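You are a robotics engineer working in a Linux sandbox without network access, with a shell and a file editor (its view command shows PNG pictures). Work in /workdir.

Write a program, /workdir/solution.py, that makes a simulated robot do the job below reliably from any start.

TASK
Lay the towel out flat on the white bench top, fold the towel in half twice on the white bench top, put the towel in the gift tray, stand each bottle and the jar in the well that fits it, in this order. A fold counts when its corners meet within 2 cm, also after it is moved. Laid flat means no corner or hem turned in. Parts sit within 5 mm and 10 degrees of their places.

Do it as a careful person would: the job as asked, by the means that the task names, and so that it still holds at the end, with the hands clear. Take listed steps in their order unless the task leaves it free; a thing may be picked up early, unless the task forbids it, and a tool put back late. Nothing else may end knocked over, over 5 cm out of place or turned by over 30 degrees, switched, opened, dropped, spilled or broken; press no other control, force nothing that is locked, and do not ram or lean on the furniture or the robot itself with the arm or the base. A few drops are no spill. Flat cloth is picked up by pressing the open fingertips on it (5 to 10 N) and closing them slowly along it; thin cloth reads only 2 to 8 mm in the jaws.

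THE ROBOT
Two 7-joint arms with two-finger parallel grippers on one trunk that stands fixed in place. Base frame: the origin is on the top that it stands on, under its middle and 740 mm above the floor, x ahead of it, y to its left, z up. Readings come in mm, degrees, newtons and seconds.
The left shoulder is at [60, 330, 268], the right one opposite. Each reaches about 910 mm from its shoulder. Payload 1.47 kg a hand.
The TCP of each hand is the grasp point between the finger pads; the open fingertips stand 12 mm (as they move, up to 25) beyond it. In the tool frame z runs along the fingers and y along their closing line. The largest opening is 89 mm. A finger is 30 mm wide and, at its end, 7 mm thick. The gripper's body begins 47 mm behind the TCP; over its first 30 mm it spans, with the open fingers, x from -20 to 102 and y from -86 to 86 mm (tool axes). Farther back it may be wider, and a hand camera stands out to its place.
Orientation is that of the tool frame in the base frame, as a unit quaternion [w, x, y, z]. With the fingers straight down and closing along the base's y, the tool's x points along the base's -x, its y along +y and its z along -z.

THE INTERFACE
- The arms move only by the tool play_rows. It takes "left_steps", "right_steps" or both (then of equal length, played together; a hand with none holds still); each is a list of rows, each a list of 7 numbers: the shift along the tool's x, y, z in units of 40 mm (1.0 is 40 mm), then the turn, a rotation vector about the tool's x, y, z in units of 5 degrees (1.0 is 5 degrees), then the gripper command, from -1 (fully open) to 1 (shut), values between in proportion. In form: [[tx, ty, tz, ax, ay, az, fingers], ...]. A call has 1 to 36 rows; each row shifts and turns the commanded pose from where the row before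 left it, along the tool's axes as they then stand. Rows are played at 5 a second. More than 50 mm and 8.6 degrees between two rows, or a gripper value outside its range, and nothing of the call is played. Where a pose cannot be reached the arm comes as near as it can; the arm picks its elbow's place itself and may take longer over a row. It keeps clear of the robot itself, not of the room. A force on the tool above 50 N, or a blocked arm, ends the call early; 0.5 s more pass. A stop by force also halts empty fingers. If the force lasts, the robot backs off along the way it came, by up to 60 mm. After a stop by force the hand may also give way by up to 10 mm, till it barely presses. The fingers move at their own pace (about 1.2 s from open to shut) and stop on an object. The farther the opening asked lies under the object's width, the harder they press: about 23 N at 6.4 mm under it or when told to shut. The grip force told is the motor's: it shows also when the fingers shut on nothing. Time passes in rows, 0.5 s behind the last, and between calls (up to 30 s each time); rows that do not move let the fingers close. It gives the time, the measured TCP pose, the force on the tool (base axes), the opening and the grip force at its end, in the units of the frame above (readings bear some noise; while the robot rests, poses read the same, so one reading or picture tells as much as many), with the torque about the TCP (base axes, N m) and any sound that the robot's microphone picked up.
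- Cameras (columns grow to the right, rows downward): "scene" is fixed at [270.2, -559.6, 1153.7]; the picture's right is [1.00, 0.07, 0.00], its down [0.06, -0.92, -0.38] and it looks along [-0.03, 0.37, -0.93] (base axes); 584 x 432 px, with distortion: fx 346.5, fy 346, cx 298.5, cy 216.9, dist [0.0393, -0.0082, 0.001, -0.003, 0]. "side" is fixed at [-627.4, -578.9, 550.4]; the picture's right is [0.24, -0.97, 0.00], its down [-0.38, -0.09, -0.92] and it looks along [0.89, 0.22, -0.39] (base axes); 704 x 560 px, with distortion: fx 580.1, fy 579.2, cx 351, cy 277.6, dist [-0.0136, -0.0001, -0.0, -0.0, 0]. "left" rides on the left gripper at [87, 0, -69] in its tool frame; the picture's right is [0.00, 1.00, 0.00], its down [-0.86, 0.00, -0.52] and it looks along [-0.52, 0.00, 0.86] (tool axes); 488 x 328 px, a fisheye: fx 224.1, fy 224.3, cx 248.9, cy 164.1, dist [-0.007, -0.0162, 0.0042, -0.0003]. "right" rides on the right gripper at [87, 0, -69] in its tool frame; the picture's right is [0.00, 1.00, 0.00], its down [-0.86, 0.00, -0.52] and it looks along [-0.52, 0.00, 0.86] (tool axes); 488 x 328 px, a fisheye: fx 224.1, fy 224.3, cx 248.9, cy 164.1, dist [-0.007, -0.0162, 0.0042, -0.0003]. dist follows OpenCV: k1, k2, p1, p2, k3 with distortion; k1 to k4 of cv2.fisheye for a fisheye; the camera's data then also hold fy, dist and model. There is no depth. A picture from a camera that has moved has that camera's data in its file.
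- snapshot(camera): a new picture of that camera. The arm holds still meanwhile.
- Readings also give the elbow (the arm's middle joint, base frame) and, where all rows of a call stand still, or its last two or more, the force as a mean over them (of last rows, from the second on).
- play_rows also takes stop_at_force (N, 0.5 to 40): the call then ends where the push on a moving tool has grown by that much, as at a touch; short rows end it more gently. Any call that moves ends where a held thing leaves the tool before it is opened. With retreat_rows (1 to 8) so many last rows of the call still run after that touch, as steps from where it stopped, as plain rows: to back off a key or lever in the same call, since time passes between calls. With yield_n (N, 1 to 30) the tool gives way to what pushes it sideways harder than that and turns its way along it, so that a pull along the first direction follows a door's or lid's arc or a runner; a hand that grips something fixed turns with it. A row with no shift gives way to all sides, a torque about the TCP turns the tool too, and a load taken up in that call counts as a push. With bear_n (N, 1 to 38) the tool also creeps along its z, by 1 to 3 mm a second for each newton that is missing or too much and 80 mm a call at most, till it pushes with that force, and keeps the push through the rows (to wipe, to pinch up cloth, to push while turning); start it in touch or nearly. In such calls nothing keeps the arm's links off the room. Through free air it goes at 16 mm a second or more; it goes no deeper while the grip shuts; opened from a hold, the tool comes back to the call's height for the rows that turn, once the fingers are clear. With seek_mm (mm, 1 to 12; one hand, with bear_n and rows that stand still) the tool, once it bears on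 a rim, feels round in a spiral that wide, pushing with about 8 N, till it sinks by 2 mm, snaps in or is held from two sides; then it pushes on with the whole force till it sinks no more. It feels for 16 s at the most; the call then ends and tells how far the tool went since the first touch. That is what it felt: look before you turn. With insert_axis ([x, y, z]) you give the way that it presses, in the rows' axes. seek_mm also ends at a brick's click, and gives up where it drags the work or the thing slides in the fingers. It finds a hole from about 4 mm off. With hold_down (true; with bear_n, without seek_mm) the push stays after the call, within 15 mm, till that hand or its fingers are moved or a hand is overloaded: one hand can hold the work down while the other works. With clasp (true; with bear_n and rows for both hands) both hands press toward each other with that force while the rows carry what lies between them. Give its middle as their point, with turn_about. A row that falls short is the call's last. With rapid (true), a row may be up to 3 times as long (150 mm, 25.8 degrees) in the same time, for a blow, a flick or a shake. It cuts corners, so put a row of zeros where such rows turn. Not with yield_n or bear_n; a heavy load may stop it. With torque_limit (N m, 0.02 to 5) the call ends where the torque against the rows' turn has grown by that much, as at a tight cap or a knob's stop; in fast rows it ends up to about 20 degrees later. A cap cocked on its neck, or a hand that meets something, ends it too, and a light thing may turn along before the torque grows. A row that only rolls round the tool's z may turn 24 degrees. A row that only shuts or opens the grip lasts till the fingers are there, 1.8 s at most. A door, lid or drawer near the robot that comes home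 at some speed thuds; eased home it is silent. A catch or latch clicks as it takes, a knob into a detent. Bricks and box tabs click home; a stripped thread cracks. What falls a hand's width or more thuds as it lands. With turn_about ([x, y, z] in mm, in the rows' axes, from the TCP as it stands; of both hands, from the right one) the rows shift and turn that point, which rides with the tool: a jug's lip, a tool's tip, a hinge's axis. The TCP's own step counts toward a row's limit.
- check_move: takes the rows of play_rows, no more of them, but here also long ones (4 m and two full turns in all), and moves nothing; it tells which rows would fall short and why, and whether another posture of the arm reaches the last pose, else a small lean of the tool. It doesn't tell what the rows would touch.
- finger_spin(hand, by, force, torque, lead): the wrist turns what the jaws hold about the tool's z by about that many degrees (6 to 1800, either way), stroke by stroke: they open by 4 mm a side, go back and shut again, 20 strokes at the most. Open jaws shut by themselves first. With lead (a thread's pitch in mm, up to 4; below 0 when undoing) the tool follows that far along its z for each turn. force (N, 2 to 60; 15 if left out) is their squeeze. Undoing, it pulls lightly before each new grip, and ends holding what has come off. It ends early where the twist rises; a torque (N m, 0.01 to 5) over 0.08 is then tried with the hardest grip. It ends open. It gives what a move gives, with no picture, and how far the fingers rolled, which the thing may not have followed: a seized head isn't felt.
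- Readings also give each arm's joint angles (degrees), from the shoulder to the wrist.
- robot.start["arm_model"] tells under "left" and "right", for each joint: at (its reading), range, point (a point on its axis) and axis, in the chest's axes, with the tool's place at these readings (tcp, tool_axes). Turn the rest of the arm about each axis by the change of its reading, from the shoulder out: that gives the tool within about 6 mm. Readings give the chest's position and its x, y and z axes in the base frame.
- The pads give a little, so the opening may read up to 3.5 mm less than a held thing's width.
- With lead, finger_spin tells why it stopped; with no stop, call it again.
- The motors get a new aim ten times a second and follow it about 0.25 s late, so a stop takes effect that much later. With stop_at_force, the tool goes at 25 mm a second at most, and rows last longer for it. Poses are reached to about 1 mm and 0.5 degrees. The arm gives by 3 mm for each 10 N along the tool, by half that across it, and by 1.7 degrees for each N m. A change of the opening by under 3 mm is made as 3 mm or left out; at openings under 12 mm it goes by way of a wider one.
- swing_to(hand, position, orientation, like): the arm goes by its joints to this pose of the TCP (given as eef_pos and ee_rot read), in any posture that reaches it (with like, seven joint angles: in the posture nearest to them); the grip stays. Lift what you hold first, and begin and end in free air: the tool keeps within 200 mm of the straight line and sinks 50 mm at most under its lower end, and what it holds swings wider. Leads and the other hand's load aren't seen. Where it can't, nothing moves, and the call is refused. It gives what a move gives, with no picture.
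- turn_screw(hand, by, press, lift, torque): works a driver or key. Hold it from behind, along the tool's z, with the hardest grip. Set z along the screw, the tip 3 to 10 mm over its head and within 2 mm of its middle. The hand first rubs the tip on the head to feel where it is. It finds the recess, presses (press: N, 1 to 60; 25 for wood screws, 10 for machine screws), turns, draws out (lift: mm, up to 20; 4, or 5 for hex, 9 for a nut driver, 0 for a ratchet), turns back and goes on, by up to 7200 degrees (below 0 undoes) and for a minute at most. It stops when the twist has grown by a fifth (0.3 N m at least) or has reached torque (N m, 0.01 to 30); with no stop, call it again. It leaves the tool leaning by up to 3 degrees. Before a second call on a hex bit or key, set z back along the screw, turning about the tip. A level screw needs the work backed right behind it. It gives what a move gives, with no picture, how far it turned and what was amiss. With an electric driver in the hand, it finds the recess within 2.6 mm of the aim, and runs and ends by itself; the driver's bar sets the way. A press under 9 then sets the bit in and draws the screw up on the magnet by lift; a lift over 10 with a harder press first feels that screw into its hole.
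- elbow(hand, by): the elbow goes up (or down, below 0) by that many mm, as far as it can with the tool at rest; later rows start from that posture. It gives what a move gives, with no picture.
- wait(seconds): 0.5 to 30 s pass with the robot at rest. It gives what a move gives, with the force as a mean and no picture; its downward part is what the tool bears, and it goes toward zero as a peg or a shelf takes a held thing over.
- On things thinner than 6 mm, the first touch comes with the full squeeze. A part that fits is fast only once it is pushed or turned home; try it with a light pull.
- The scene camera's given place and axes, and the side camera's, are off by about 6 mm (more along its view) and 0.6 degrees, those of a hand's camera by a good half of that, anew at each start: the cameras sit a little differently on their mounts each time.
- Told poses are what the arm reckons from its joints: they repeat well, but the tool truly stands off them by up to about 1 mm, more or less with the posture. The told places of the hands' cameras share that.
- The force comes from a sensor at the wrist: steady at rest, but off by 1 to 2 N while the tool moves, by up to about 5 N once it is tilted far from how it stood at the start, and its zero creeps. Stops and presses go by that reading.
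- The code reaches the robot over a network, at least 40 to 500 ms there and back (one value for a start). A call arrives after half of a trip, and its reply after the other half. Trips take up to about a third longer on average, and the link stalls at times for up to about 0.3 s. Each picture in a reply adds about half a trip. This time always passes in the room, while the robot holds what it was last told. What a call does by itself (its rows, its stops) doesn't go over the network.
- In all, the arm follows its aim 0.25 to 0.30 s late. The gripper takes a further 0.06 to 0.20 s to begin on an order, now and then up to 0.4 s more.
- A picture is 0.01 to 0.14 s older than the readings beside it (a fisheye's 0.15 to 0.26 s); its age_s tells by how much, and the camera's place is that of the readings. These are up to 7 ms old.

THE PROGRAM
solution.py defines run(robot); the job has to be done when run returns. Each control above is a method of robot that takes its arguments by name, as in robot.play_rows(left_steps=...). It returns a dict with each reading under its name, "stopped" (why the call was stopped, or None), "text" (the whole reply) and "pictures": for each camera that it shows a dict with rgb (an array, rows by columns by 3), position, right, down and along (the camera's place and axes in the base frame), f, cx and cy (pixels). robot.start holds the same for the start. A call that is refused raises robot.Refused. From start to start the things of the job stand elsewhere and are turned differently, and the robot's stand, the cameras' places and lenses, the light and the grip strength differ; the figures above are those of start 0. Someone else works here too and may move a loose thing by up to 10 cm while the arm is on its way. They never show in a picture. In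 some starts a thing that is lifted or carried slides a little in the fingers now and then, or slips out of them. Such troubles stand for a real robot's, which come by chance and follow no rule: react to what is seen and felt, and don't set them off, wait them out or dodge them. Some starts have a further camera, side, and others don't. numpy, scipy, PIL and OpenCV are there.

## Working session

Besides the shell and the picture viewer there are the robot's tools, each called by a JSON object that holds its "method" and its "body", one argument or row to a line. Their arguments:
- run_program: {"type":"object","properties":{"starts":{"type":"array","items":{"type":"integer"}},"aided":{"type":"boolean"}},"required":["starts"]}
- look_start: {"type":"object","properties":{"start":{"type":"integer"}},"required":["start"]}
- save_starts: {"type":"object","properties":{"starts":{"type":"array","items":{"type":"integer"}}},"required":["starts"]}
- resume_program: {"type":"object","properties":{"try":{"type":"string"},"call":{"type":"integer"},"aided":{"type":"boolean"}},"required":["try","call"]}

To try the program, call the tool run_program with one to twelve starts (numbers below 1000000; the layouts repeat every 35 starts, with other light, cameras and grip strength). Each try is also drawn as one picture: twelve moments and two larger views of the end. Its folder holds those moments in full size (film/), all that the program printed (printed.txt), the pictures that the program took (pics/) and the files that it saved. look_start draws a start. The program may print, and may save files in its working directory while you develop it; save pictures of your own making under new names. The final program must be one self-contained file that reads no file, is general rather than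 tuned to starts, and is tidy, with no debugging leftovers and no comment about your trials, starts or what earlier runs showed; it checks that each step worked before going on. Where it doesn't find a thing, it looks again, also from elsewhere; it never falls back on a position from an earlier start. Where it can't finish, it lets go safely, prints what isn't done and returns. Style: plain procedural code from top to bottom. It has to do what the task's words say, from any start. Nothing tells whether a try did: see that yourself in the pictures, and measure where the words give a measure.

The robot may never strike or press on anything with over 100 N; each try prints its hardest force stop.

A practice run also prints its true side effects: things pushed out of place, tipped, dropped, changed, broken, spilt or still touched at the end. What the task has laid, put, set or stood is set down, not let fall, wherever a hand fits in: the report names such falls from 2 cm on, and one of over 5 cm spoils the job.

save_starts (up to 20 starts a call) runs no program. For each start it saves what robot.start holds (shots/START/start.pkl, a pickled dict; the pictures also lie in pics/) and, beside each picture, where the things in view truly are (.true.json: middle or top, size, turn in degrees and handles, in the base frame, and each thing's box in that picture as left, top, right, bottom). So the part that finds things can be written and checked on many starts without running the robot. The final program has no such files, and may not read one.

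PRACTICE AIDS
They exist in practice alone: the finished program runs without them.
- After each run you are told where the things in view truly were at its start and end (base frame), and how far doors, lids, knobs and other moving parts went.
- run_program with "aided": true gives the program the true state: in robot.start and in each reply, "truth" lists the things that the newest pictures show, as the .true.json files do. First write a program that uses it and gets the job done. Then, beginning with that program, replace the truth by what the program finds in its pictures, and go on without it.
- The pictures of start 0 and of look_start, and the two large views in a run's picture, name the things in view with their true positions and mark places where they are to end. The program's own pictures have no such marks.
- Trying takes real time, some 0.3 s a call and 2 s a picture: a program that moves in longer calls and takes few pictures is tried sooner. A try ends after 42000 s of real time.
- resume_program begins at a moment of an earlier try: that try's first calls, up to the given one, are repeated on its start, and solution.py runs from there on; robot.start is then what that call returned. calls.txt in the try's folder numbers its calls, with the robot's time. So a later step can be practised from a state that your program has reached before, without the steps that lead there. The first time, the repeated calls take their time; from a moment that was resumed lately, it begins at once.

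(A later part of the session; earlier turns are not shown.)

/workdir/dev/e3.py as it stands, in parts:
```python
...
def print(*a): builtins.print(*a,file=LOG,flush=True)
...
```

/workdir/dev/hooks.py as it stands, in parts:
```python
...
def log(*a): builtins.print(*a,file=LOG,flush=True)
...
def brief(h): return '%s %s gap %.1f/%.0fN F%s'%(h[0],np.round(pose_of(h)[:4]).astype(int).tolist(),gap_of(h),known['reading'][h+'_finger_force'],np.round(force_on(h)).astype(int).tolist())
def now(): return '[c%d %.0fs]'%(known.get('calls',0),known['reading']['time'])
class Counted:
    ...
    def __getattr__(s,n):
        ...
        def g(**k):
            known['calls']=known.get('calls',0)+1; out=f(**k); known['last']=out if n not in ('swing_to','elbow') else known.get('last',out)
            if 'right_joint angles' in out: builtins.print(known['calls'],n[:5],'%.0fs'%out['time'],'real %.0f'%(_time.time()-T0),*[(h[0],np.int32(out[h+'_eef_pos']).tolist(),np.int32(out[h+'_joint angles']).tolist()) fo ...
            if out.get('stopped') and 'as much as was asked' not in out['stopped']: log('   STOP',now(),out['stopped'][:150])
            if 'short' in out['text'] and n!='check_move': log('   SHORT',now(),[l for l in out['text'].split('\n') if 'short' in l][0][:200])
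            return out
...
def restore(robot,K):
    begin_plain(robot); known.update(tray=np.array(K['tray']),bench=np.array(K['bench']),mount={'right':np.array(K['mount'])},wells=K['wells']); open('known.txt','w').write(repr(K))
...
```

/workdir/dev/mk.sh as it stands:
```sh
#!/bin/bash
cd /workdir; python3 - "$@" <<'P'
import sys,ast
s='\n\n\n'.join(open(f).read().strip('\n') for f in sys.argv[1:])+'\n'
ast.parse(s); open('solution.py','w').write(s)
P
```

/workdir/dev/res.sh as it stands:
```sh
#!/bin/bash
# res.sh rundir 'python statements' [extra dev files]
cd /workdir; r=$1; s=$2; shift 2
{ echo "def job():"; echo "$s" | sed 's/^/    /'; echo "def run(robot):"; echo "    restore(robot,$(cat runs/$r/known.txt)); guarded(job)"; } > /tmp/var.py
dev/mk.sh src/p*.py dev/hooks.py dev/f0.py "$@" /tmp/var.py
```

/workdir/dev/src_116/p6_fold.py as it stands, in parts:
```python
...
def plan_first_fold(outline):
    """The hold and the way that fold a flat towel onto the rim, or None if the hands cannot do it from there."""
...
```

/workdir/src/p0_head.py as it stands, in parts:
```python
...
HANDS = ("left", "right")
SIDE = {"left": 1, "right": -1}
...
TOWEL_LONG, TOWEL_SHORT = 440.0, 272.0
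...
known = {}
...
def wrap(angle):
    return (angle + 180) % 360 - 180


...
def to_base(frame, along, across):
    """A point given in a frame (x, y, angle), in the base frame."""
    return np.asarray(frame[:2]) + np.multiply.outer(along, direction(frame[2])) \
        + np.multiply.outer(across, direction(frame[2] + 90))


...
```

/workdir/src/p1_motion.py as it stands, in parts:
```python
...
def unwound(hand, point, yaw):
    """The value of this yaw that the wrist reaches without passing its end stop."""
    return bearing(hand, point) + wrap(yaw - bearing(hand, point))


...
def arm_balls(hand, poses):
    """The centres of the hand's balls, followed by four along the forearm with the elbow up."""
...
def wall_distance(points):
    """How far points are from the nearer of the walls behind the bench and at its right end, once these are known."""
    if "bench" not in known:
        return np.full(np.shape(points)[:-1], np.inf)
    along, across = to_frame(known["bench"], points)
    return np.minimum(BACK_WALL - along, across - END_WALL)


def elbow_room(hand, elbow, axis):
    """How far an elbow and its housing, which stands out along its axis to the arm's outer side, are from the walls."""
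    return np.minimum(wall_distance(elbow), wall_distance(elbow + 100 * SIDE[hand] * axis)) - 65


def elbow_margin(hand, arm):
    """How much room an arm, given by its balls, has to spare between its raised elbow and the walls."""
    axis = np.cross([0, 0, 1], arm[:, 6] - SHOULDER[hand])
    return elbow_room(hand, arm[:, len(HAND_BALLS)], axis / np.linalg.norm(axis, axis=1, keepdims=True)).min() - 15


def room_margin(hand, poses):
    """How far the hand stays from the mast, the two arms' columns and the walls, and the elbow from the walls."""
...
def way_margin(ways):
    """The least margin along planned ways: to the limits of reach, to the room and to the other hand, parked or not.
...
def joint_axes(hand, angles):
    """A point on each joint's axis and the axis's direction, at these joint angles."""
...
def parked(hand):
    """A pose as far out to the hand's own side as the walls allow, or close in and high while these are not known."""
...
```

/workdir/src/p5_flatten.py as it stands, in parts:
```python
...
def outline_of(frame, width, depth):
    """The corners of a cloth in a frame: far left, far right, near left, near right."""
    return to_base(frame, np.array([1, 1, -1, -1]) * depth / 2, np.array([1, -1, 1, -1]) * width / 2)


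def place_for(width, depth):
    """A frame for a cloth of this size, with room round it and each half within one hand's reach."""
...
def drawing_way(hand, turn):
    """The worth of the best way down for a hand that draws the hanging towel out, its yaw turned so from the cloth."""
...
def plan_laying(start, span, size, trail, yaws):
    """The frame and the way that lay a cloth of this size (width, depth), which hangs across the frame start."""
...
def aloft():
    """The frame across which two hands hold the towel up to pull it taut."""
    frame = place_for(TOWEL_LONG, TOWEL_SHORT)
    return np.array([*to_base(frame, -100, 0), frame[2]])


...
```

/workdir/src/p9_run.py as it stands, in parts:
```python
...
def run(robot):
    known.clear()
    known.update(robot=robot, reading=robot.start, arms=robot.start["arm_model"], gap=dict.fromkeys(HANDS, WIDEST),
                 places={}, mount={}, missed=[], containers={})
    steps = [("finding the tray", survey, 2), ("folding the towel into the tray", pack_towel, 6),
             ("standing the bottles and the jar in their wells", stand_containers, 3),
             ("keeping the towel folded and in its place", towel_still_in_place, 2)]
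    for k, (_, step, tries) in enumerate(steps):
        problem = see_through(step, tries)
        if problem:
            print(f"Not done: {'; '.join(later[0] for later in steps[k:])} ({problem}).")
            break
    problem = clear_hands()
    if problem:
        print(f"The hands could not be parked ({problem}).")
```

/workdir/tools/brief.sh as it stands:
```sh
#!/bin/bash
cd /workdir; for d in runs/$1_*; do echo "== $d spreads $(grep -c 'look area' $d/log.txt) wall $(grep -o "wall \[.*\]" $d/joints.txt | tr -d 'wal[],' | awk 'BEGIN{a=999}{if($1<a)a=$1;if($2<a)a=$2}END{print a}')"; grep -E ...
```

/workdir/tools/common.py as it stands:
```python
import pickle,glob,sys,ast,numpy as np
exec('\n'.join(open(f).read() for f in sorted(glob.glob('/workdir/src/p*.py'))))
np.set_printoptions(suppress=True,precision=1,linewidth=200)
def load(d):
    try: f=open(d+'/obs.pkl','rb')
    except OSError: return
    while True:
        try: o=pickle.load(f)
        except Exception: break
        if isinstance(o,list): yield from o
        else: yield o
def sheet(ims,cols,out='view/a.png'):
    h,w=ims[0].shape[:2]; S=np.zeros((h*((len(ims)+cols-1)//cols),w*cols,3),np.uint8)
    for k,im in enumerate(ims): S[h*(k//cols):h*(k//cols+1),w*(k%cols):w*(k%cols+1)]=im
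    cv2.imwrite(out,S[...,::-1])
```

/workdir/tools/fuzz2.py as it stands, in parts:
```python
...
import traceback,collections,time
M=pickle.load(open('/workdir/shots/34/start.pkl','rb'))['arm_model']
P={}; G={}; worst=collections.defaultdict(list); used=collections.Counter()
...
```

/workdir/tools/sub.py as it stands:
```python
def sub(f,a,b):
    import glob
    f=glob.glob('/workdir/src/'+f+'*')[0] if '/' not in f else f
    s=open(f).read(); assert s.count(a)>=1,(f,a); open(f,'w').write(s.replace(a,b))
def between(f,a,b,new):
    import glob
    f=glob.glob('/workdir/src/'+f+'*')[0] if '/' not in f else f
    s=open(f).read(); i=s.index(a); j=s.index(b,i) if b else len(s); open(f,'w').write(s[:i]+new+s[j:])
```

```bash
cd /workdir && sed -i "s/^    if abs(Q(h)).max()>172.*$//" tools/fuzz2.py; ls tools; cat > tools/feas3.py <<'E'
import sys,glob,numpy as np
np.set_printoptions(suppress=True,precision=0,linewidth=200)
TR=[(360,-600,0),(360,-400,0),(360,-300,0),(360,-250,0),(360,-200,0),(360,-150,0),(310,-550,0),(260,-500,0),(607,-382,45),(537,-311,45)]
for i in map(int,sys.argv[1:]):
  for src in ('dev/src_116','src'):
    exec('\n'.join(open(f).read() for f in sorted(glob.glob('/workdir/%s/p*.py'%src))))
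    tray=TR[i]; known.update(places={},tray=np.array(tray,float),missed=[]); known['bench']=np.array([*to_base(tray,-40,350),tray[2]])
    rng=np.random.default_rng(0); ok=[]; lead=[]
    for trail in (1,-1):
      for yl,yr in itertools.product((0,180),(0,180)):
        f=place_for(TOWEL_LONG,TOWEL_SHORT); yaws={'left':wrap(45*trail+yl),'right':wrap(-45*trail+yr)}
        yaws={h:unwound(h,to_base(f,0,SIDE[h]*205),f[2]+y)-f[2] for h,y in yaws.items()}
        fr,over,way=plan_laying(aloft(),410,(TOWEL_LONG,TOWEL_SHORT),trail,yaws); m=min(way_margin(over),way_margin(way)); n=0
        for k in range(4):
            c=outline_of(fr+rng.normal(0,[10,8,2]),440,272)[[0,1,3,2,0]]; o=np.vstack([np.linspace(a,b,100) for a,b in zip(c,c[1:])]); n+=plan_first_fold(o) is not None
        ok.append((round(m),round(np.linalg.norm(way['left'][0][:2]-way['left'][-1][:2])-282),n))
    print(tray,src[-3:],[(parked(h)[:4],round(room_margin(h,parked(h)))) for h in HANDS],[round(elbow_margin(h,arm_balls(h,parked(h)))) for h in HANDS] if src=='src' else '')
    print('    lay (margin,lead,folds/4)',ok,'draw',[(round(drawing_way(h,t)[0]),round(way_margin({h:drawing_way(h,t)[1]}))) for h in HANDS for t in(90,-90)])
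E
export OMP_NUM_THREADS=1; (python tools/feas3.py 8 9 > /tmp/a.txt 2>&1 &  python tools/feas3.py 3 4 5 > /tmp/b.txt 2>&1; wait); sed 's/array//g' /tmp/a.txt /tmp/b.txt
```

```text
batch.sh
brief.sh
calls.py
centre.py
centre2.py
clog.sh
common.py
cover.py
covmap.py
crop1.py
crops.py
cv.py
elb.py
endview.py
flatc.py
flatc2.py
fore.py
fore2.py
fore3.py
fuzz.py
fuzz2.py
held.py
ikfit.py
last.sh
leadstat.py
leanview.py
lyfp.py
lyingc.py
mkknown.py
mont.py
obsview.py
off.py
pics.py
pinchv.py
plans.py
raw.py
stag.py
stag2.py
sub.py
summ.py
summ2.py
sweep.py
sweep1.py
tilt.py
vplane.py
(607, -382, 45) 116 [(([275., 330., 510., -75.]), 35), (([ 265., -535.,  380.,    0.]), 147)] 
    lay (margin,lead,folds/4) [(0, 60, 4), (3, 0, 4), (1, 30, 4), (1, 30, 4), (15, 90, 4), (15, 90, 4), (0, 15, 4), (2, 45, 4)] draw [(-5, 5), (-2, 15), (35, 9), (-50, 12)]
(607, -382, 45) src [(([275., 330., 510., -75.]), 35), (([ 265., -535.,  380.,    0.]), 147)] [207, 650]
    lay (margin,lead,folds/4) [(0, 60, 4), (3, 0, 4), (1, 30, 4), (1, 30, 4), (15, 90, 4), (15, 90, 4), (0, 15, 4), (2, 45, 4)] draw [(-5, 5), (-2, 15), (35, 9), (-50, 12)]
(537, -311, 45) 116 [(([275., 330., 510., -75.]), 36), (([ 265., -535.,  380.,    0.]), 147)] 
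    lay (margin,lead,folds/4) [(5, -30, 4), (5, -30, 4), (5, -30, 4), (0, 60, 4), (14, 15, 4), (14, 15, 4), (0, 0, 4), (0, 0, 4)] draw [(10, 6), (20, 4), (0, 21), (-20, 12)]
(537, -311, 45) src [(([275., 330., 510., -75.]), 36), (([ 265., -535.,  380.,    0.]), 147)] [208, 651]
    lay (margin,lead,folds/4) [(5, -30, 4), (5, -30, 4), (5, -30, 4), (0, 60, 4), (14, 15, 4), (14, 15, 4), (0, 0, 4), (0, 0, 4)] draw [(10, 6), (20, 4), (0, 21), (-20, 12)]
(360, -250, 0) 116 [(([265., 535., 380.,   0.]), 147), (([ 265., -535.,  380.,    0.]), 73)] 
    lay (margin,lead,folds/4) [(8, 60, 4), (8, 60, 4), (8, 60, 4), (3, 90, 4), (9, 90, 4), (-18, -60, 4), (9, 90, 4), (-18, -30, 4)] draw [(-20, 8), (95, 16), (-642, -63), (-642, -63)]
(360, -250, 0) src [(([265., 535., 380.,   0.]), 147), (([ 265., -535.,  380.,    0.]), 143)] [689, 368]
    lay (margin,lead,folds/4) [(8, 60, 4), (8, 60, 4), (8, 60, 4), (3, 90, 4), (9, 90, 4), (-18, -60, 4), (9, 90, 4), (-18, -30, 4)] draw [(-20, 8), (95, 16), (-642, -63), (-642, -63)]
(360, -200, 0) 116 [(([265., 535., 380.,   0.]), 147), (([ 265., -535.,  380.,    0.]), 23)] 
    lay (margin,lead,folds/4) [(6, 60, 4), (6, 60, 4), (6, 60, 4), (6, 60, 4), (16, 90, 4), (-36, -120, 4), (16, 90, 4), (-36, -120, 4)] draw [(-236, -17), (85, 17), (-995, -101), (-995, -101)]
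(360, -200, 0) src [(([265., 535., 380.,   0.]), 147), (([ 265., -535.,  380.,    0.]), 93)] [689, 318]
    lay (margin,lead,folds/4) [(6, 60, 4), (6, 60, 4), (6, 60, 4), (6, 60, 4), (16, 90, 4), (-36, -120, 4), (16, 90, 4), (-36, -120, 4)] draw [(-236, -17), (85, 17), (-995, -101), (-995, -101)]
(360, -150, 0) 116 [(([265., 535., 380.,   0.]), 147), (([ 304., -419.,  380.,   20.]), 92)] 
    lay (margin,lead,folds/4) [(2, 60, 4), (2, 60, 4), (2, 60, 4), (2, 60, 4), (19, 90, 4), (-46, -120, 4), (19, 90, 4), (-46, -120, 4)] draw [(-576, -51), (85, 17), (-1475, -148), (-1475, -148)]
(360, -150, 0) src [(([265., 535., 380.,   0.]), 147), (([ 265., -535.,  380.,    0.]), 43)] [689, 268]
    lay (margin,lead,folds/4) [(2, 60, 4), (2, 60, 4), (2, 60, 4), (2, 60, 4), (19, 90, 4), (-46, -120, 4), (19, 90, 4), (-46, -120, 4)] draw [(-576, -51), (85, 17), (-1475, -148), (-1475, -148)]
```

```bash
cd /workdir && python - <<'E'
exec(open('/workdir/tools/sub.py').read())
H='/workdir/dev/hooks.py'
sub(H,"[int(min(999,wall_distance(out[h+'_elbow']))) for h in HANDS]","[int(min(999,room_at(h,out[h+'_joint angles']))) for h in HANDS]")
open(H,'a').write('''
def room_at(h,q):
    a,b=joint_axes(h,q); return elbow_room(h,a[3],b[3])
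_tp=take_posture
def take_posture(hand,angles):
    b=known['reading']; _tp(hand,angles); q=known['reading'][hand+'_joint angles']
    if sys._getframe(1).f_code.co_name!='unwind': log(now(),'  SWIVEL',brief(hand),np.int32(b[hand+'_joint angles'][:3]),'->',np.int32(q[:3]),'err %.0f'%abs(np.subtract(q,angles)).max(),'room %.0f->%.0f'%(room_at(hand,b[hand+'_joint angles']),room_at(hand,q)),'%.1fs'%(known['reading']['time']-b['time']))
''')
import pickle
M=pickle.load(open('/workdir/shots/34/start.pkl','rb'))['arm_model']
open('/workdir/dev/arms.txt','w').write(repr(M))
sub('/workdir/dev/res.sh','echo "    restore(','echo "    known[\'arms\']=$(cat dev/arms.txt)"; echo "    restore(')
E
echo "TRIES=6" > /tmp/t6.py; dev/mk.sh src/p*.py dev/hooks.py /tmp/t6.py
```

```text
(no output)
```

{"method": "run_program", "body": {
  "starts": [314,349,324,375],
  "aided": true
}}

```text
start 314: the program ran to its end; ended at 484 s after 225 calls; force stops 0; side effects: none; picture: runs/120_start314/film.png
truly, at the start (base frame, mm): towel middle [137.0, 114.0, 20.0], its own corners [[198.0, 91.0, 3.0], [144.0, 203.0, 4.0], [-9.0, 67.0, 3.0], [240.0, 44.0, 23.0]], 27% lying open; white bench top top [262.0, -92.0, 0.0], turned -45.0 degrees; tray top [515.0, -334.0, 5.0], turned -45.0 degrees; round conditioner bottle middle [623.0, -504.0, 44.0], turned 139.0 degrees; small shampoo bottle middle [737.0, -365.0, 51.0], turned -10.0 degrees; small mask jar middle [381.0, -573.0, 23.0], turned -168.0 degrees; gift tray middle [537.0, -311.0, 13.0], turned -45.0 degrees
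truly, at the end (base frame, mm): towel middle [514.0, -336.0, 17.0], its own corners [[537.0, -216.0, 8.0], [541.0, -218.0, 14.0], [548.0, -216.0, 19.0], [539.0, -228.0, 30.0]], 25% lying open; white bench top top [262.0, -92.0, 0.0], turned -45.0 degrees; tray top [516.0, -335.0, 5.0], turned -45.0 degrees; round conditioner bottle middle [592.0, -167.0, 49.0], turned 109.0 degrees; small shampoo bottle middle [634.0, -209.0, 56.0], turned -45.0 degrees; small mask jar middle [682.0, -258.0, 28.0], turned -168.0 degrees

start 349: the program ran to its end; ended at 608 s after 273 calls; force stops 0; side effects: none; picture: runs/120_start349/film.png
truly, at the start (base frame, mm): towel middle [137.0, 114.0, 20.0], its own corners [[198.0, 91.0, 3.0], [144.0, 203.0, 4.0], [-9.0, 67.0, 3.0], [240.0, 44.0, 23.0]], 27% lying open; white bench top top [262.0, -92.0, 0.0], turned -45.0 degrees; tray top [515.0, -334.0, 5.0], turned -45.0 degrees; round conditioner bottle middle [623.0, -504.0, 44.0], turned 139.0 degrees; small shampoo bottle middle [737.0, -365.0, 51.0], turned -10.0 degrees; small mask jar middle [381.0, -573.0, 23.0], turned -168.0 degrees
truly, at the end (base frame, mm): towel middle [515.0, -334.0, 16.0], its own corners [[541.0, -228.0, 31.0], [544.0, -214.0, 19.0], [542.0, -215.0, 13.0], [539.0, -210.0, 8.0]], 26% lying open; white bench top top [262.0, -92.0, 0.0], turned -45.0 degrees; tray top [515.0, -335.0, 5.0], turned -45.0 degrees; round conditioner bottle middle [590.0, -167.0, 49.0], turned 109.0 degrees; small shampoo bottle middle [633.0, -207.0, 56.0], turned -46.0 degrees; small mask jar middle [682.0, -257.0, 28.0], turned -153.0 degrees

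start 324: the program ran to its end; ended at 436 s after 211 calls; force stops 0; side effects: none; picture: runs/120_start324/film.png
truly, at the start (base frame, mm): towel middle [199.0, 30.0, 19.0], its own corners [[236.0, -47.0, 3.0], [250.0, 94.0, 3.0], [53.0, 80.0, 4.0], [234.0, -90.0, 17.0]], 29% lying open; white bench top top [332.0, -163.0, 0.0], turned -45.0 degrees; tray top [585.0, -405.0, 5.0], turned -45.0 degrees; round conditioner bottle middle [701.0, -589.0, 44.0], turned -147.0 degrees; small shampoo bottle middle [752.0, -510.0, 51.0], turned -60.0 degrees; small mask jar middle [515.0, -670.0, 23.0], turned 40.0 degrees
truly, at the end (base frame, mm): towel middle [584.0, -405.0, 17.0], its own corners [[614.0, -287.0, 21.0], [606.0, -295.0, 28.0], [607.0, -283.0, 8.0], [611.0, -287.0, 15.0]], 26% lying open; white bench top top [332.0, -163.0, 0.0], turned -45.0 degrees; tray top [585.0, -405.0, 5.0], turned -45.0 degrees; round conditioner bottle middle [661.0, -235.0, 49.0], turned 168.0 degrees; small shampoo bottle middle [703.0, -279.0, 56.0], turned -46.0 degrees; small mask jar middle [752.0, -328.0, 28.0], turned 25.0 degrees

start 375: the program ran to its end; ended at 698 s after 311 calls; force stops 0; side effects: none; picture: runs/120_start375/film.png
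truly, at the start (base frame, mm): towel middle [274.0, 456.0, 20.0], its own corners [[295.0, 395.0, 3.0], [364.0, 497.0, 3.0], [184.0, 542.0, 3.0], [302.0, 379.0, 49.0]], 31% lying open; white bench top top [320.0, 200.0, 0.0], turned -90.0 degrees; tray top [328.0, -150.0, 5.0], turned -90.0 degrees; round conditioner bottle middle [232.0, -297.0, 44.0], turned -92.0 degrees; small shampoo bottle middle [170.0, -321.0, 51.0], turned 59.0 degrees; small mask jar middle [367.0, -337.0, 23.0], turned 119.0 degrees; gift tray middle [360.0, -150.0, 13.0], turned -90.0 degrees
truly, at the end (base frame, mm): towel middle [328.0, -151.0, 17.0], its own corners [[419.0, -90.0, 27.0], [433.0, -84.0, 20.0], [431.0, -86.0, 14.0], [432.0, -83.0, 8.0]], 26% lying open; white bench top top [320.0, 200.0, 0.0], turned -90.0 degrees; tray top [328.0, -150.0, 5.0], turned -90.0 degrees; round conditioner bottle middle [500.0, -84.0, 49.0], turned -17.0 degrees; small shampoo bottle middle [501.0, -143.0, 56.0], turned 90.0 degrees; small mask jar middle [500.0, -214.0, 28.0], turned 29.0 degrees
```

```bash
cd /workdir && cp dev/solution_116.py solution.py; tools/brief.sh 120; grep -h SWIVEL runs/120_*/log.txt | cut -c1-150 | head -40
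```

```text
== runs/120_start314 spreads 4 wall 26
[c109 275s] #8 stagger 6.2 ([[0,0,3],[1,2,8],[11,5,13],[1,3,25]],12)
[c138 346s] #13 stagger 13.6 ([[0,0,8],[1,-4,14],[8,-8,19],[-7,-10,30]],15)
== runs/120_start324 spreads 3 wall 25
[c6 8s] STILL WOUND right [-28.2,1.0,32.7,115.3,-14.6,54.6,56.8]
[c92 226s] #7 stagger 9.3 ([[0,0,3],[1,-1,9],[5,2,14],[-4,6,22]],10)
[c122 299s] #12 stagger 10.2 ([[0,0,8],[0,-6,15],[2,-8,21],[-9,-8,28]],12)
[c160 358s] STILL WOUND right [2.5,-0.2,-32.2,120.7,-12.1,48.0,44.0]
[c180 390s] STILL WOUND right [36.5,1.1,-31.3,115.3,-13.2,54.6,57.0]
== runs/120_start349 spreads 8 wall 34
   STOP [c60 146s] row 1 (right hand): the held thing left the tool
[c61 148s]  pinch False l [219,60,53,-69] gap 5.2/5N F[0,0,0] r [630,-27,54,65] gap 0.0/22N F[0,0,0]
[c170 435s] #12 stagger 7.5 ([[0,0,3],[2,2,8],[9,5,9],[2,1,25]],10)
[c187 477s] #15 stagger 14.3 ([[0,0,8],[-1,-6,13],[1,-6,19],[-11,-14,31]],18)
== runs/120_start375 spreads 9 wall 25
[c177 475s] #14 stagger 7.7 ([[0,0,3],[5,3,8],[11,13,13],[2,7,21]],17)
[c194 518s] #17 stagger 13.4 ([[0,0,8],[-1,-3,14],[1,-1,20],[-13,-7,27]],15)
[c280 650s] ASIDE shampoo bottle [330.3,-335.4,80.1,-1.2,-24.0,0.0] ([330.0,-335.0,51.0],58.0,0)
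[c59 136s]   SWIVEL l [275, 329, 509, -75] gap 45.6/0N F[0, 0, 0] [ 62 -45 -22] -> [ 43 -41 -17] err 0 room 28->92 1.5s
[c117 291s]   SWIVEL l [219, 133, 264, 26] gap 45.5/0N F[0, 0, 0] [ 59 -46  -6] -> [ 43 -46   5] err 1 room 51->109 1.2s
[c120 296s]   SWIVEL l [277, 276, 453, -51] gap 45.5/0N F[0, 0, 0] [ 61 -47 -20] -> [ 41 -43 -12] err 1 room 35->102 1.3s
[c22 31s]   SWIVEL r [376, -81, 252, -90] gap 88.9/0N F[0, 0, 0] [35 -5  8] -> [23 -6 19] err 7 room 213->217 2.0s
[c265 626s]   SWIVEL r [198, -262, 212, -115] gap 88.9/0N F[0, 0, 0] [ 29 -57   6] -> [ 12 -60  18] err 0 room 80->142 1.7s
```

```bash
cd /workdir; dev/mk.sh src/p*.py dev/hooks.py dev/conly.py; cat dev/conly.py
```

```text
def pack_towel(): return True
TRIES=2
```

{"method": "run_program", "body": {
  "starts": [389,390,391,393,395,397,398,400,402,404,407,410],
  "aided": true
}}

```text
start 389: the program ran to its end; ended at 212 s after 127 calls; force stops 0; side effects: none; picture: runs/121_start389/film.png
truly, at the start (base frame, mm): towel middle [363.0, 371.0, 19.0], its own corners [[389.0, 316.0, 3.0], [444.0, 416.0, 3.0], [225.0, 452.0, 3.0], [351.0, 237.0, 4.0]], 33% lying open; white bench top top [320.0, 150.0, 0.0], turned -90.0 degrees; tray top [328.0, -200.0, 5.0], turned -90.0 degrees; round conditioner bottle middle [426.0, -450.0, 44.0], turned 12.0 degrees; small shampoo bottle middle [576.0, -286.0, 51.0], turned 63.0 degrees; small mask jar middle [82.0, -226.0, 23.0], turned -134.0 degrees; gift tray middle [360.0, -200.0, 13.0], turned -90.0 degrees
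truly, at the end (base frame, mm): towel middle [363.0, 371.0, 19.0], its own corners [[389.0, 316.0, 3.0], [444.0, 416.0, 3.0], [225.0, 452.0, 3.0], [351.0, 237.0, 4.0]], 33% lying open; white bench top top [320.0, 150.0, 0.0], turned -90.0 degrees; tray top [328.0, -197.0, 5.0], turned -90.0 degrees; round conditioner bottle middle [500.0, -132.0, 49.0], turned -64.0 degrees; small shampoo bottle middle [501.0, -193.0, 56.0], turned 91.0 degrees; small mask jar middle [500.0, -262.0, 28.0], turned -75.0 degrees
Not done: keeping the towel folded and in its place (it did not come out right).

start 390: the program ran to its end; ended at 200 s after 120 calls; force stops 0; side effects: none; picture: runs/121_start390/film.png
truly, at the start (base frame, mm): towel middle [287.0, 369.0, 22.0], its own corners [[300.0, 303.0, 3.0], [367.0, 406.0, 3.0], [157.0, 461.0, 3.0], [290.0, 246.0, 22.0]], 29% lying open; white bench top top [320.0, 150.0, 0.0], turned -90.0 degrees; tray top [328.0, -200.0, 5.0], turned -90.0 degrees; round conditioner bottle middle [429.0, -357.0, 44.0], turned -66.0 degrees; small shampoo bottle middle [394.0, -431.0, 51.0], turned -5.0 degrees; small mask jar middle [273.0, -396.0, 23.0], turned 118.0 degrees; gift tray middle [360.0, -200.0, 13.0], turned -90.0 degrees
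truly, at the end (base frame, mm): towel middle [287.0, 369.0, 22.0], its own corners [[300.0, 303.0, 3.0], [367.0, 406.0, 3.0], [157.0, 461.0, 3.0], [290.0, 246.0, 22.0]], 29% lying open; white bench top top [320.0, 150.0, 0.0], turned -90.0 degrees; tray top [331.0, -196.0, 5.0], turned -91.0 degrees; round conditioner bottle middle [505.0, -131.0, 49.0], turned -7.0 degrees; small shampoo bottle middle [504.0, -191.0, 56.0], turned -90.0 degrees; small mask jar middle [501.0, -262.0, 28.0], turned 90.0 degrees
Not done: keeping the towel folded and in its place (it did not come out right).

start 391: the program ran to its end; ended at 190 s after 123 calls; force stops 0; side effects: none; picture: runs/121_start391/film.png
truly, at the start (base frame, mm): towel middle [294.0, 435.0, 21.0], its own corners [[304.0, 374.0, 3.0], [376.0, 472.0, 3.0], [191.0, 531.0, 3.0], [293.0, 311.0, 19.0]], 29% lying open; white bench top top [320.0, 150.0, 0.0], turned -90.0 degrees; tray top [328.0, -200.0, 5.0], turned -90.0 degrees; round conditioner bottle middle [555.0, -405.0, 44.0], turned -63.0 degrees; small shampoo bottle middle [310.0, -354.0, 51.0], turned 33.0 degrees; small mask jar middle [55.0, -176.0, 23.0], turned 53.0 degrees; gift tray middle [360.0, -200.0, 13.0], turned -90.0 degrees
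truly, at the end (base frame, mm): towel middle [294.0, 435.0, 21.0], its own corners [[304.0, 374.0, 3.0], [376.0, 472.0, 3.0], [191.0, 531.0, 3.0], [293.0, 311.0, 19.0]], 29% lying open; white bench top top [320.0, 150.0, 0.0], turned -90.0 degrees; tray top [328.0, -200.0, 5.0], turned -90.0 degrees; round conditioner bottle middle [500.0, -134.0, 49.0], turned -139.0 degrees; small shampoo bottle middle [500.0, -194.0, 56.0], turned 90.0 degrees; small mask jar middle [499.0, -263.0, 28.0], turned 53.0 degrees
Not done: keeping the towel folded and in its place (it did not come out right).

start 393: the program ran to its end; ended at 170 s after 112 calls; force stops 0; side effects: none; picture: runs/121_start393/film.png
truly, at the start (base frame, mm): towel middle [360.0, 309.0, 20.0], its own corners [[383.0, 256.0, 3.0], [437.0, 364.0, 3.0], [189.0, 365.0, 4.0], [379.0, 187.0, 10.0]], 33% lying open; white bench top top [320.0, 150.0, 0.0], turned -90.0 degrees; tray top [328.0, -200.0, 5.0], turned -90.0 degrees; round conditioner bottle middle [216.0, -357.0, 44.0], turned -5.0 degrees; small shampoo bottle middle [426.0, -423.0, 51.0], turned -136.0 degrees; small mask jar middle [330.0, -387.0, 23.0], turned -105.0 degrees; gift tray middle [360.0, -200.0, 13.0], turned -90.0 degrees
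truly, at the end (base frame, mm): towel middle [360.0, 309.0, 20.0], its own corners [[383.0, 256.0, 3.0], [437.0, 364.0, 3.0], [189.0, 365.0, 4.0], [379.0, 187.0, 10.0]], 33% lying open; white bench top top [320.0, 150.0, 0.0], turned -90.0 degrees; tray top [328.0, -200.0, 5.0], turned -90.0 degrees; round conditioner bottle middle [500.0, -134.0, 49.0], turned -82.0 degrees; small shampoo bottle middle [500.0, -194.0, 56.0], turned -89.0 degrees; small mask jar middle [499.0, -263.0, 28.0], turned 134.0 degrees
Not done: keeping the towel folded and in its place (it did not come out right).

start 395: the program ran to its end; ended at 233 s after 159 calls; force stops 0; side effects: none; picture: runs/121_start395/film.png
truly, at the start (base frame, mm): towel middle [265.0, 341.0, 21.0], its own corners [[268.0, 257.0, 3.0], [357.0, 360.0, 4.0], [165.0, 452.0, 3.0], [229.0, 219.0, 17.0]], 28% lying open; white bench top top [320.0, 150.0, 0.0], turned -90.0 degrees; tray top [328.0, -200.0, 5.0], turned -90.0 degrees; round conditioner bottle middle [411.0, -377.0, 44.0], turned 1.0 degrees; small shampoo bottle middle [289.0, -393.0, 51.0], turned -80.0 degrees; small mask jar middle [201.0, -412.0, 23.0], turned -58.0 degrees; gift tray middle [360.0, -200.0, 13.0], turned -90.0 degrees
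truly, at the end (base frame, mm): towel middle [265.0, 341.0, 21.0], its own corners [[268.0, 257.0, 3.0], [357.0, 360.0, 4.0], [165.0, 452.0, 3.0], [229.0, 219.0, 17.0]], 28% lying open; white bench top top [320.0, 150.0, 0.0], turned -90.0 degrees; tray top [328.0, -200.0, 5.0], turned -90.0 degrees; round conditioner bottle middle [501.0, -133.0, 49.0], turned -74.0 degrees; small shampoo bottle middle [501.0, -193.0, 56.0], turned -90.0 degrees; small mask jar middle [500.0, -264.0, 28.0], turned -112.0 degrees
Not done: keeping the towel folded and in its place (it did not come out right).

start 397: the program ran to its end; ended at 171 s after 112 calls; force stops 0; side effects: none; picture: runs/121_start397/film.png
truly, at the start (base frame, mm): towel middle [368.0, 357.0, 21.0], its own corners [[393.0, 301.0, 3.0], [444.0, 408.0, 5.0], [223.0, 407.0, 3.0], [402.0, 242.0, 22.0]], 30% lying open; white bench top top [320.0, 150.0, 0.0], turned -90.0 degrees; tray top [328.0, -200.0, 5.0], turned -90.0 degrees; round conditioner bottle middle [333.0, -428.0, 44.0], turned 117.0 degrees; small shampoo bottle middle [507.0, -384.0, 51.0], turned 97.0 degrees; small mask jar middle [419.0, -396.0, 23.0], turned 87.0 degrees; gift tray middle [360.0, -200.0, 13.0], turned -90.0 degrees
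truly, at the end (base frame, mm): towel middle [368.0, 357.0, 21.0], its own corners [[393.0, 301.0, 3.0], [444.0, 408.0, 5.0], [223.0, 407.0, 3.0], [402.0, 242.0, 22.0]], 30% lying open; white bench top top [320.0, 150.0, 0.0], turned -90.0 degrees; tray top [328.0, -200.0, 5.0], turned -90.0 degrees; round conditioner bottle middle [500.0, -133.0, 49.0], turned 42.0 degrees; small shampoo bottle middle [499.0, -194.0, 56.0], turned 89.0 degrees; small mask jar middle [499.0, -264.0, 28.0], turned 87.0 degrees
Not done: keeping the towel folded and in its place (it did not come out right).

start 398: the program ran to its end; ended at 269 s after 178 calls; force stops 0; side effects: none; picture: runs/121_start398/film.png
truly, at the start (base frame, mm): towel middle [316.0, 502.0, 22.0], its own corners [[312.0, 445.0, 3.0], [397.0, 529.0, 3.0], [220.0, 607.0, 3.0], [284.0, 377.0, 14.0]], 30% lying open; white bench top top [320.0, 200.0, 0.0], turned -90.0 degrees; tray top [328.0, -150.0, 5.0], turned -90.0 degrees; round conditioner bottle middle [383.0, -334.0, 44.0], turned 79.0 degrees; small shampoo bottle middle [461.0, -300.0, 51.0], turned -140.0 degrees; small mask jar middle [310.0, -337.0, 23.0], turned 162.0 degrees; gift tray middle [360.0, -150.0, 13.0], turned -90.0 degrees
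truly, at the end (base frame, mm): towel middle [316.0, 502.0, 22.0], its own corners [[312.0, 445.0, 3.0], [397.0, 529.0, 3.0], [220.0, 607.0, 3.0], [284.0, 377.0, 14.0]], 30% lying open; white bench top top [320.0, 200.0, 0.0], turned -90.0 degrees; tray top [325.0, -151.0, 5.0], turned -90.0 degrees; round conditioner bottle middle [495.0, -84.0, 49.0], turned -125.0 degrees; small shampoo bottle middle [497.0, -144.0, 56.0], turned -91.0 degrees; small mask jar middle [496.0, -213.0, 28.0], turned 103.0 degrees
Not done: keeping the towel folded and in its place (it did not come out right).

start 400: the program ran to its end; ended at 180 s after 118 calls; force stops 0; side effects: none; picture: runs/121_start400/film.png
truly, at the start (base frame, mm): towel middle [396.0, 338.0, 21.0], its own corners [[415.0, 271.0, 3.0], [475.0, 381.0, 3.0], [272.0, 423.0, 3.0], [407.0, 219.0, 23.0]], 30% lying open; white bench top top [320.0, 100.0, 0.0], turned -90.0 degrees; tray top [328.0, -250.0, 5.0], turned -90.0 degrees; round conditioner bottle middle [497.0, -430.0, 44.0], turned 45.0 degrees; small shampoo bottle middle [276.0, -494.0, 51.0], turned -58.0 degrees; small mask jar middle [240.0, -421.0, 23.0], turned 106.0 degrees; gift tray middle [360.0, -250.0, 13.0], turned -90.0 degrees
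truly, at the end (base frame, mm): towel middle [396.0, 338.0, 21.0], its own corners [[415.0, 271.0, 3.0], [475.0, 381.0, 3.0], [272.0, 423.0, 3.0], [407.0, 219.0, 23.0]], 30% lying open; white bench top top [320.0, 100.0, 0.0], turned -90.0 degrees; tray top [328.0, -250.0, 5.0], turned -90.0 degrees; round conditioner bottle middle [500.0, -184.0, 49.0], turned -30.0 degrees; small shampoo bottle middle [501.0, -245.0, 56.0], turned -90.0 degrees; small mask jar middle [501.0, -314.0, 28.0], turned 107.0 degrees
Not done: keeping the towel folded and in its place (it did not come out right).

start 402: the program ran to its end; ended at 171 s after 120 calls; force stops 0; side effects: none; picture: runs/121_start402/film.png
truly, at the start (base frame, mm): towel middle [352.0, 314.0, 20.0], its own corners [[336.0, 255.0, 3.0], [442.0, 315.0, 3.0], [275.0, 443.0, 3.0], [313.0, 202.0, 22.0]], 30% lying open; white bench top top [320.0, 150.0, 0.0], turned -90.0 degrees; tray top [328.0, -200.0, 5.0], turned -90.0 degrees; round conditioner bottle middle [307.0, -365.0, 44.0], turned 56.0 degrees; small shampoo bottle middle [336.0, -447.0, 51.0], turned 92.0 degrees; small mask jar middle [216.0, -411.0, 23.0], turned -122.0 degrees; gift tray middle [360.0, -200.0, 13.0], turned -90.0 degrees
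truly, at the end (base frame, mm): towel middle [352.0, 314.0, 20.0], its own corners [[336.0, 255.0, 3.0], [442.0, 315.0, 3.0], [275.0, 443.0, 3.0], [313.0, 202.0, 22.0]], 30% lying open; white bench top top [320.0, 150.0, 0.0], turned -90.0 degrees; tray top [328.0, -200.0, 5.0], turned -90.0 degrees; round conditioner bottle middle [500.0, -134.0, 49.0], turned 87.0 degrees; small shampoo bottle middle [500.0, -193.0, 56.0], turned 89.0 degrees; small mask jar middle [501.0, -264.0, 28.0], turned -152.0 degrees
Not done: keeping the towel folded and in its place (it did not come out right).

start 404: the program ran to its end; ended at 211 s after 115 calls; force stops 0; side effects: none; picture: runs/121_start404/film.png
truly, at the start (base frame, mm): towel middle [273.0, 413.0, 20.0], its own corners [[292.0, 345.0, 3.0], [353.0, 453.0, 4.0], [109.0, 484.0, 4.0], [290.0, 306.0, 27.0]], 33% lying open; white bench top top [320.0, 150.0, 0.0], turned -90.0 degrees; tray top [328.0, -200.0, 5.0], turned -90.0 degrees; round conditioner bottle middle [399.0, -403.0, 44.0], turned 40.0 degrees; small shampoo bottle middle [288.0, -354.0, 51.0], turned -13.0 degrees; small mask jar middle [179.0, -388.0, 23.0], turned -160.0 degrees; gift tray middle [360.0, -200.0, 13.0], turned -90.0 degrees
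truly, at the end (base frame, mm): towel middle [273.0, 413.0, 20.0], its own corners [[292.0, 345.0, 3.0], [353.0, 453.0, 4.0], [109.0, 484.0, 4.0], [290.0, 306.0, 27.0]], 33% lying open; white bench top top [320.0, 150.0, 0.0], turned -90.0 degrees; tray top [328.0, -200.0, 5.0], turned -90.0 degrees; round conditioner bottle middle [500.0, -133.0, 49.0], turned -35.0 degrees; small shampoo bottle middle [500.0, -194.0, 56.0], turned -90.0 degrees; small mask jar middle [500.0, -264.0, 28.0], turned 140.0 degrees
Not done: keeping the towel folded and in its place (it did not come out right).

start 407: the program ran to its end; ended at 326 s after 215 calls; force stops 0; side effects: none; picture: runs/121_start407/film.png
truly, at the start (base frame, mm): towel middle [361.0, 425.0, 22.0], its own corners [[334.0, 350.0, 3.0], [443.0, 436.0, 3.0], [296.0, 558.0, 3.0], [290.0, 335.0, 27.0]], 29% lying open; white bench top top [320.0, 150.0, 0.0], turned -90.0 degrees; tray top [328.0, -200.0, 5.0], turned -90.0 degrees; round conditioner bottle middle [212.0, -394.0, 44.0], turned 12.0 degrees; small shampoo bottle middle [460.0, -436.0, 51.0], turned -86.0 degrees; small mask jar middle [288.0, -393.0, 23.0], turned 85.0 degrees; gift tray middle [360.0, -200.0, 13.0], turned -90.0 degrees
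truly, at the end (base frame, mm): towel middle [361.0, 425.0, 22.0], its own corners [[334.0, 350.0, 3.0], [443.0, 436.0, 3.0], [296.0, 558.0, 3.0], [290.0, 335.0, 27.0]], 29% lying open; white bench top top [320.0, 150.0, 0.0], turned -90.0 degrees; tray top [326.0, -199.0, 5.0], turned -91.0 degrees; round conditioner bottle middle [497.0, -134.0, 49.0], turned 27.0 degrees; small shampoo bottle middle [499.0, -197.0, 56.0], turned -91.0 degrees; small mask jar middle [496.0, -266.0, 28.0], turned 9.0 degrees
Not done: keeping the towel folded and in its place (it did not come out right).

start 410: the program ran to its end; ended at 217 s after 138 calls; force stops 0; side effects: none; picture: runs/121_start410/film.png
truly, at the start (base frame, mm): towel middle [274.0, 456.0, 20.0], its own corners [[295.0, 395.0, 3.0], [364.0, 497.0, 3.0], [184.0, 542.0, 3.0], [302.0, 379.0, 49.0]], 31% lying open; white bench top top [320.0, 200.0, 0.0], turned -90.0 degrees; tray top [328.0, -150.0, 5.0], turned -90.0 degrees; round conditioner bottle middle [232.0, -297.0, 44.0], turned -92.0 degrees; small shampoo bottle middle [170.0, -321.0, 51.0], turned 59.0 degrees; small mask jar middle [367.0, -337.0, 23.0], turned 119.0 degrees; gift tray middle [360.0, -150.0, 13.0], turned -90.0 degrees
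truly, at the end (base frame, mm): towel middle [274.0, 456.0, 20.0], its own corners [[295.0, 395.0, 3.0], [364.0, 497.0, 3.0], [184.0, 542.0, 3.0], [302.0, 379.0, 49.0]], 31% lying open; white bench top top [320.0, 200.0, 0.0], turned -90.0 degrees; tray top [327.0, -146.0, 5.0], turned -91.0 degrees; round conditioner bottle middle [501.0, -83.0, 49.0], turned -18.0 degrees; small shampoo bottle middle [498.0, -143.0, 56.0], turned 89.0 degrees; small mask jar middle [498.0, -215.0, 28.0], turned 29.0 degrees
Not done: keeping the towel folded and in its place (it did not come out right).
```

```bash
cd /workdir && dev/mk.sh src/p*.py; tools/brief.sh 121 | grep -v WOUND; grep SWIVEL runs/121_*/log.txt | cut -c10-170 | head -30
```

```text
== runs/121_start389 spreads 0 wall 79
== runs/121_start390 spreads 0 wall 27
== runs/121_start391 spreads 0 wall 78
== runs/121_start393 spreads 0 wall 48
== runs/121_start395 spreads 0 wall 92
[c80 115s] seat jar False r [500,-264,69,-90] gap 44.8/14N F[0,0,0]
[c83 125s] ASIDE jar [470.0,-385.0,52.1,-7.6,-12.0,0.0] ([470.0,-385.0,23.0],-34.0,0)
   STOP [c122 177s] row 21 (right hand): the held thing left the tool
[c124 183s] well shampoo bottle False [500.4,-194.5,90.0] ([575.0,-243.0,51.0],-91.0,0)
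[c124 183s] seat shampoo bottle False r [576,-131,118,-90] gap 18.8/0N F[0,0,-1]
== runs/121_start397 spreads 0 wall 51
== runs/121_start398 spreads 0 wall 96
   STOP [c46 62s] row 22 (right hand): the held thing left the tool
[c48 69s] well conditioner bottle False [499.3,-84.8,90.1] ([573.0,-195.0,44.0],120.0,0)
[c48 69s] seat conditioner bottle False r [575,-18,100,-90] gap 24.8/0N F[0,0,0]
[c69 102s] seat conditioner bottle False r [530,-86,101,90] gap 27.5/9N F[2,0,2]
   STOP [c70 102s] row 6 (right hand): the held thing left the tool
[c71 106s] ASIDE conditioner bottle [580.1,-335.6,56.0,-0.6,0.0,0.0] ([554.0,-114.0,44.0],176.0,0)
   STOP [c140 215s] row 13 (right hand): the held thing left the tool
[c142 220s] well shampoo bottle False [496.1,-144.3,90.3] ([570.0,-239.0,51.0],-91.0,0)
[c142 220s] seat shampoo bottle False r [572,-207,118,90] gap 18.7/0N F[0,0,0]
== runs/121_start400 spreads 0 wall 105
== runs/121_start402 spreads 0 wall 28
== runs/121_start404 spreads 0 wall 63
== runs/121_start407 spreads 0 wall 41
   STOP [c49 61s] row 24 (right hand): the held thing left the tool
[c51 68s] well conditioner bottle False [501.3,-134.3,89.9] ([572.0,-315.0,44.0],-46.0,0)
[c51 68s] seat conditioner bottle False r [577,-83,104,-90] gap 24.8/0N F[0,0,0]
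   STOP [c69 94s] row 4 (right hand): the held thing left the tool
[c71 98s] well conditioner bottle False [501.3,-134.3,89.9] ([575.0,-205.0,16.0],-5.0,90)
[c71 98s] seat conditioner bottle False r [576,-201,100,90] gap 25.2/0N F[0,0,0]
[c91 130s] ASIDE conditioner bottle [580.3,-383.7,54.0,99.1,65.0,0.0] ([577.0,-363.0,44.0],36.0,0)
   STOP [c108 153s] row 10 (right hand): the held thing left the tool
[c110 157s] well conditioner bottle False [501.3,-134.3,89.9] ([619.0,-255.0,16.0],136.0,90)
[c110 157s] seat conditioner bottle False r [577,-201,100,90] gap 25.2/0N F[0,0,0]
[c131 190s] ASIDE conditioner bottle [580.3,-383.7,34.0,99.1,65.0,0.0] ([578.0,-368.0,44.0],113.0,0)
== runs/121_start410 spreads 0 wall 24
[c104 169s] ASIDE shampoo bottle [326.1,-331.0,80.1,-0.2,-24.0,0.0] ([328.0,-332.0,51.0],59.0,0)
start410/log.txt:[c33 41s]   SWIVEL r [219, -232, 200, -79] gap 88.7/0N F[0, 1, 0] [ 40 -54   5] -> [ 23 -57  19] err 2 room 61->114 1.9s
start410/log.txt:[c89 144s]   SWIVEL r [198, -260, 212, -115] gap 88.7/0N F[-1, 0, 0] [ 29 -57   6] -> [ 13 -60  19] err 0 room 79->141 1.7s
```

```bash
cd /workdir; dev/mk.sh src/p*.py; cp solution.py dev/solution_122.py; rm -rf dev/src_122; cp -r src dev/src_122; python - <<'E'
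import ast,re
s=open('/workdir/solution.py').read(); t=ast.parse(s)
names=[n.name for n in t.body if isinstance(n,ast.FunctionDef)]+[x.id for n in t.body if isinstance(n,ast.Assign) for tg in n.targets for x in ast.walk(tg) if isinstance(x,ast.Name)]
print([n for n in names if len(re.findall(r'\b%s\b'%n,s))<2], len(s.split('\n')), max(map(len,s.split('\n'))))
E
```

```text
[] 2108 120
```

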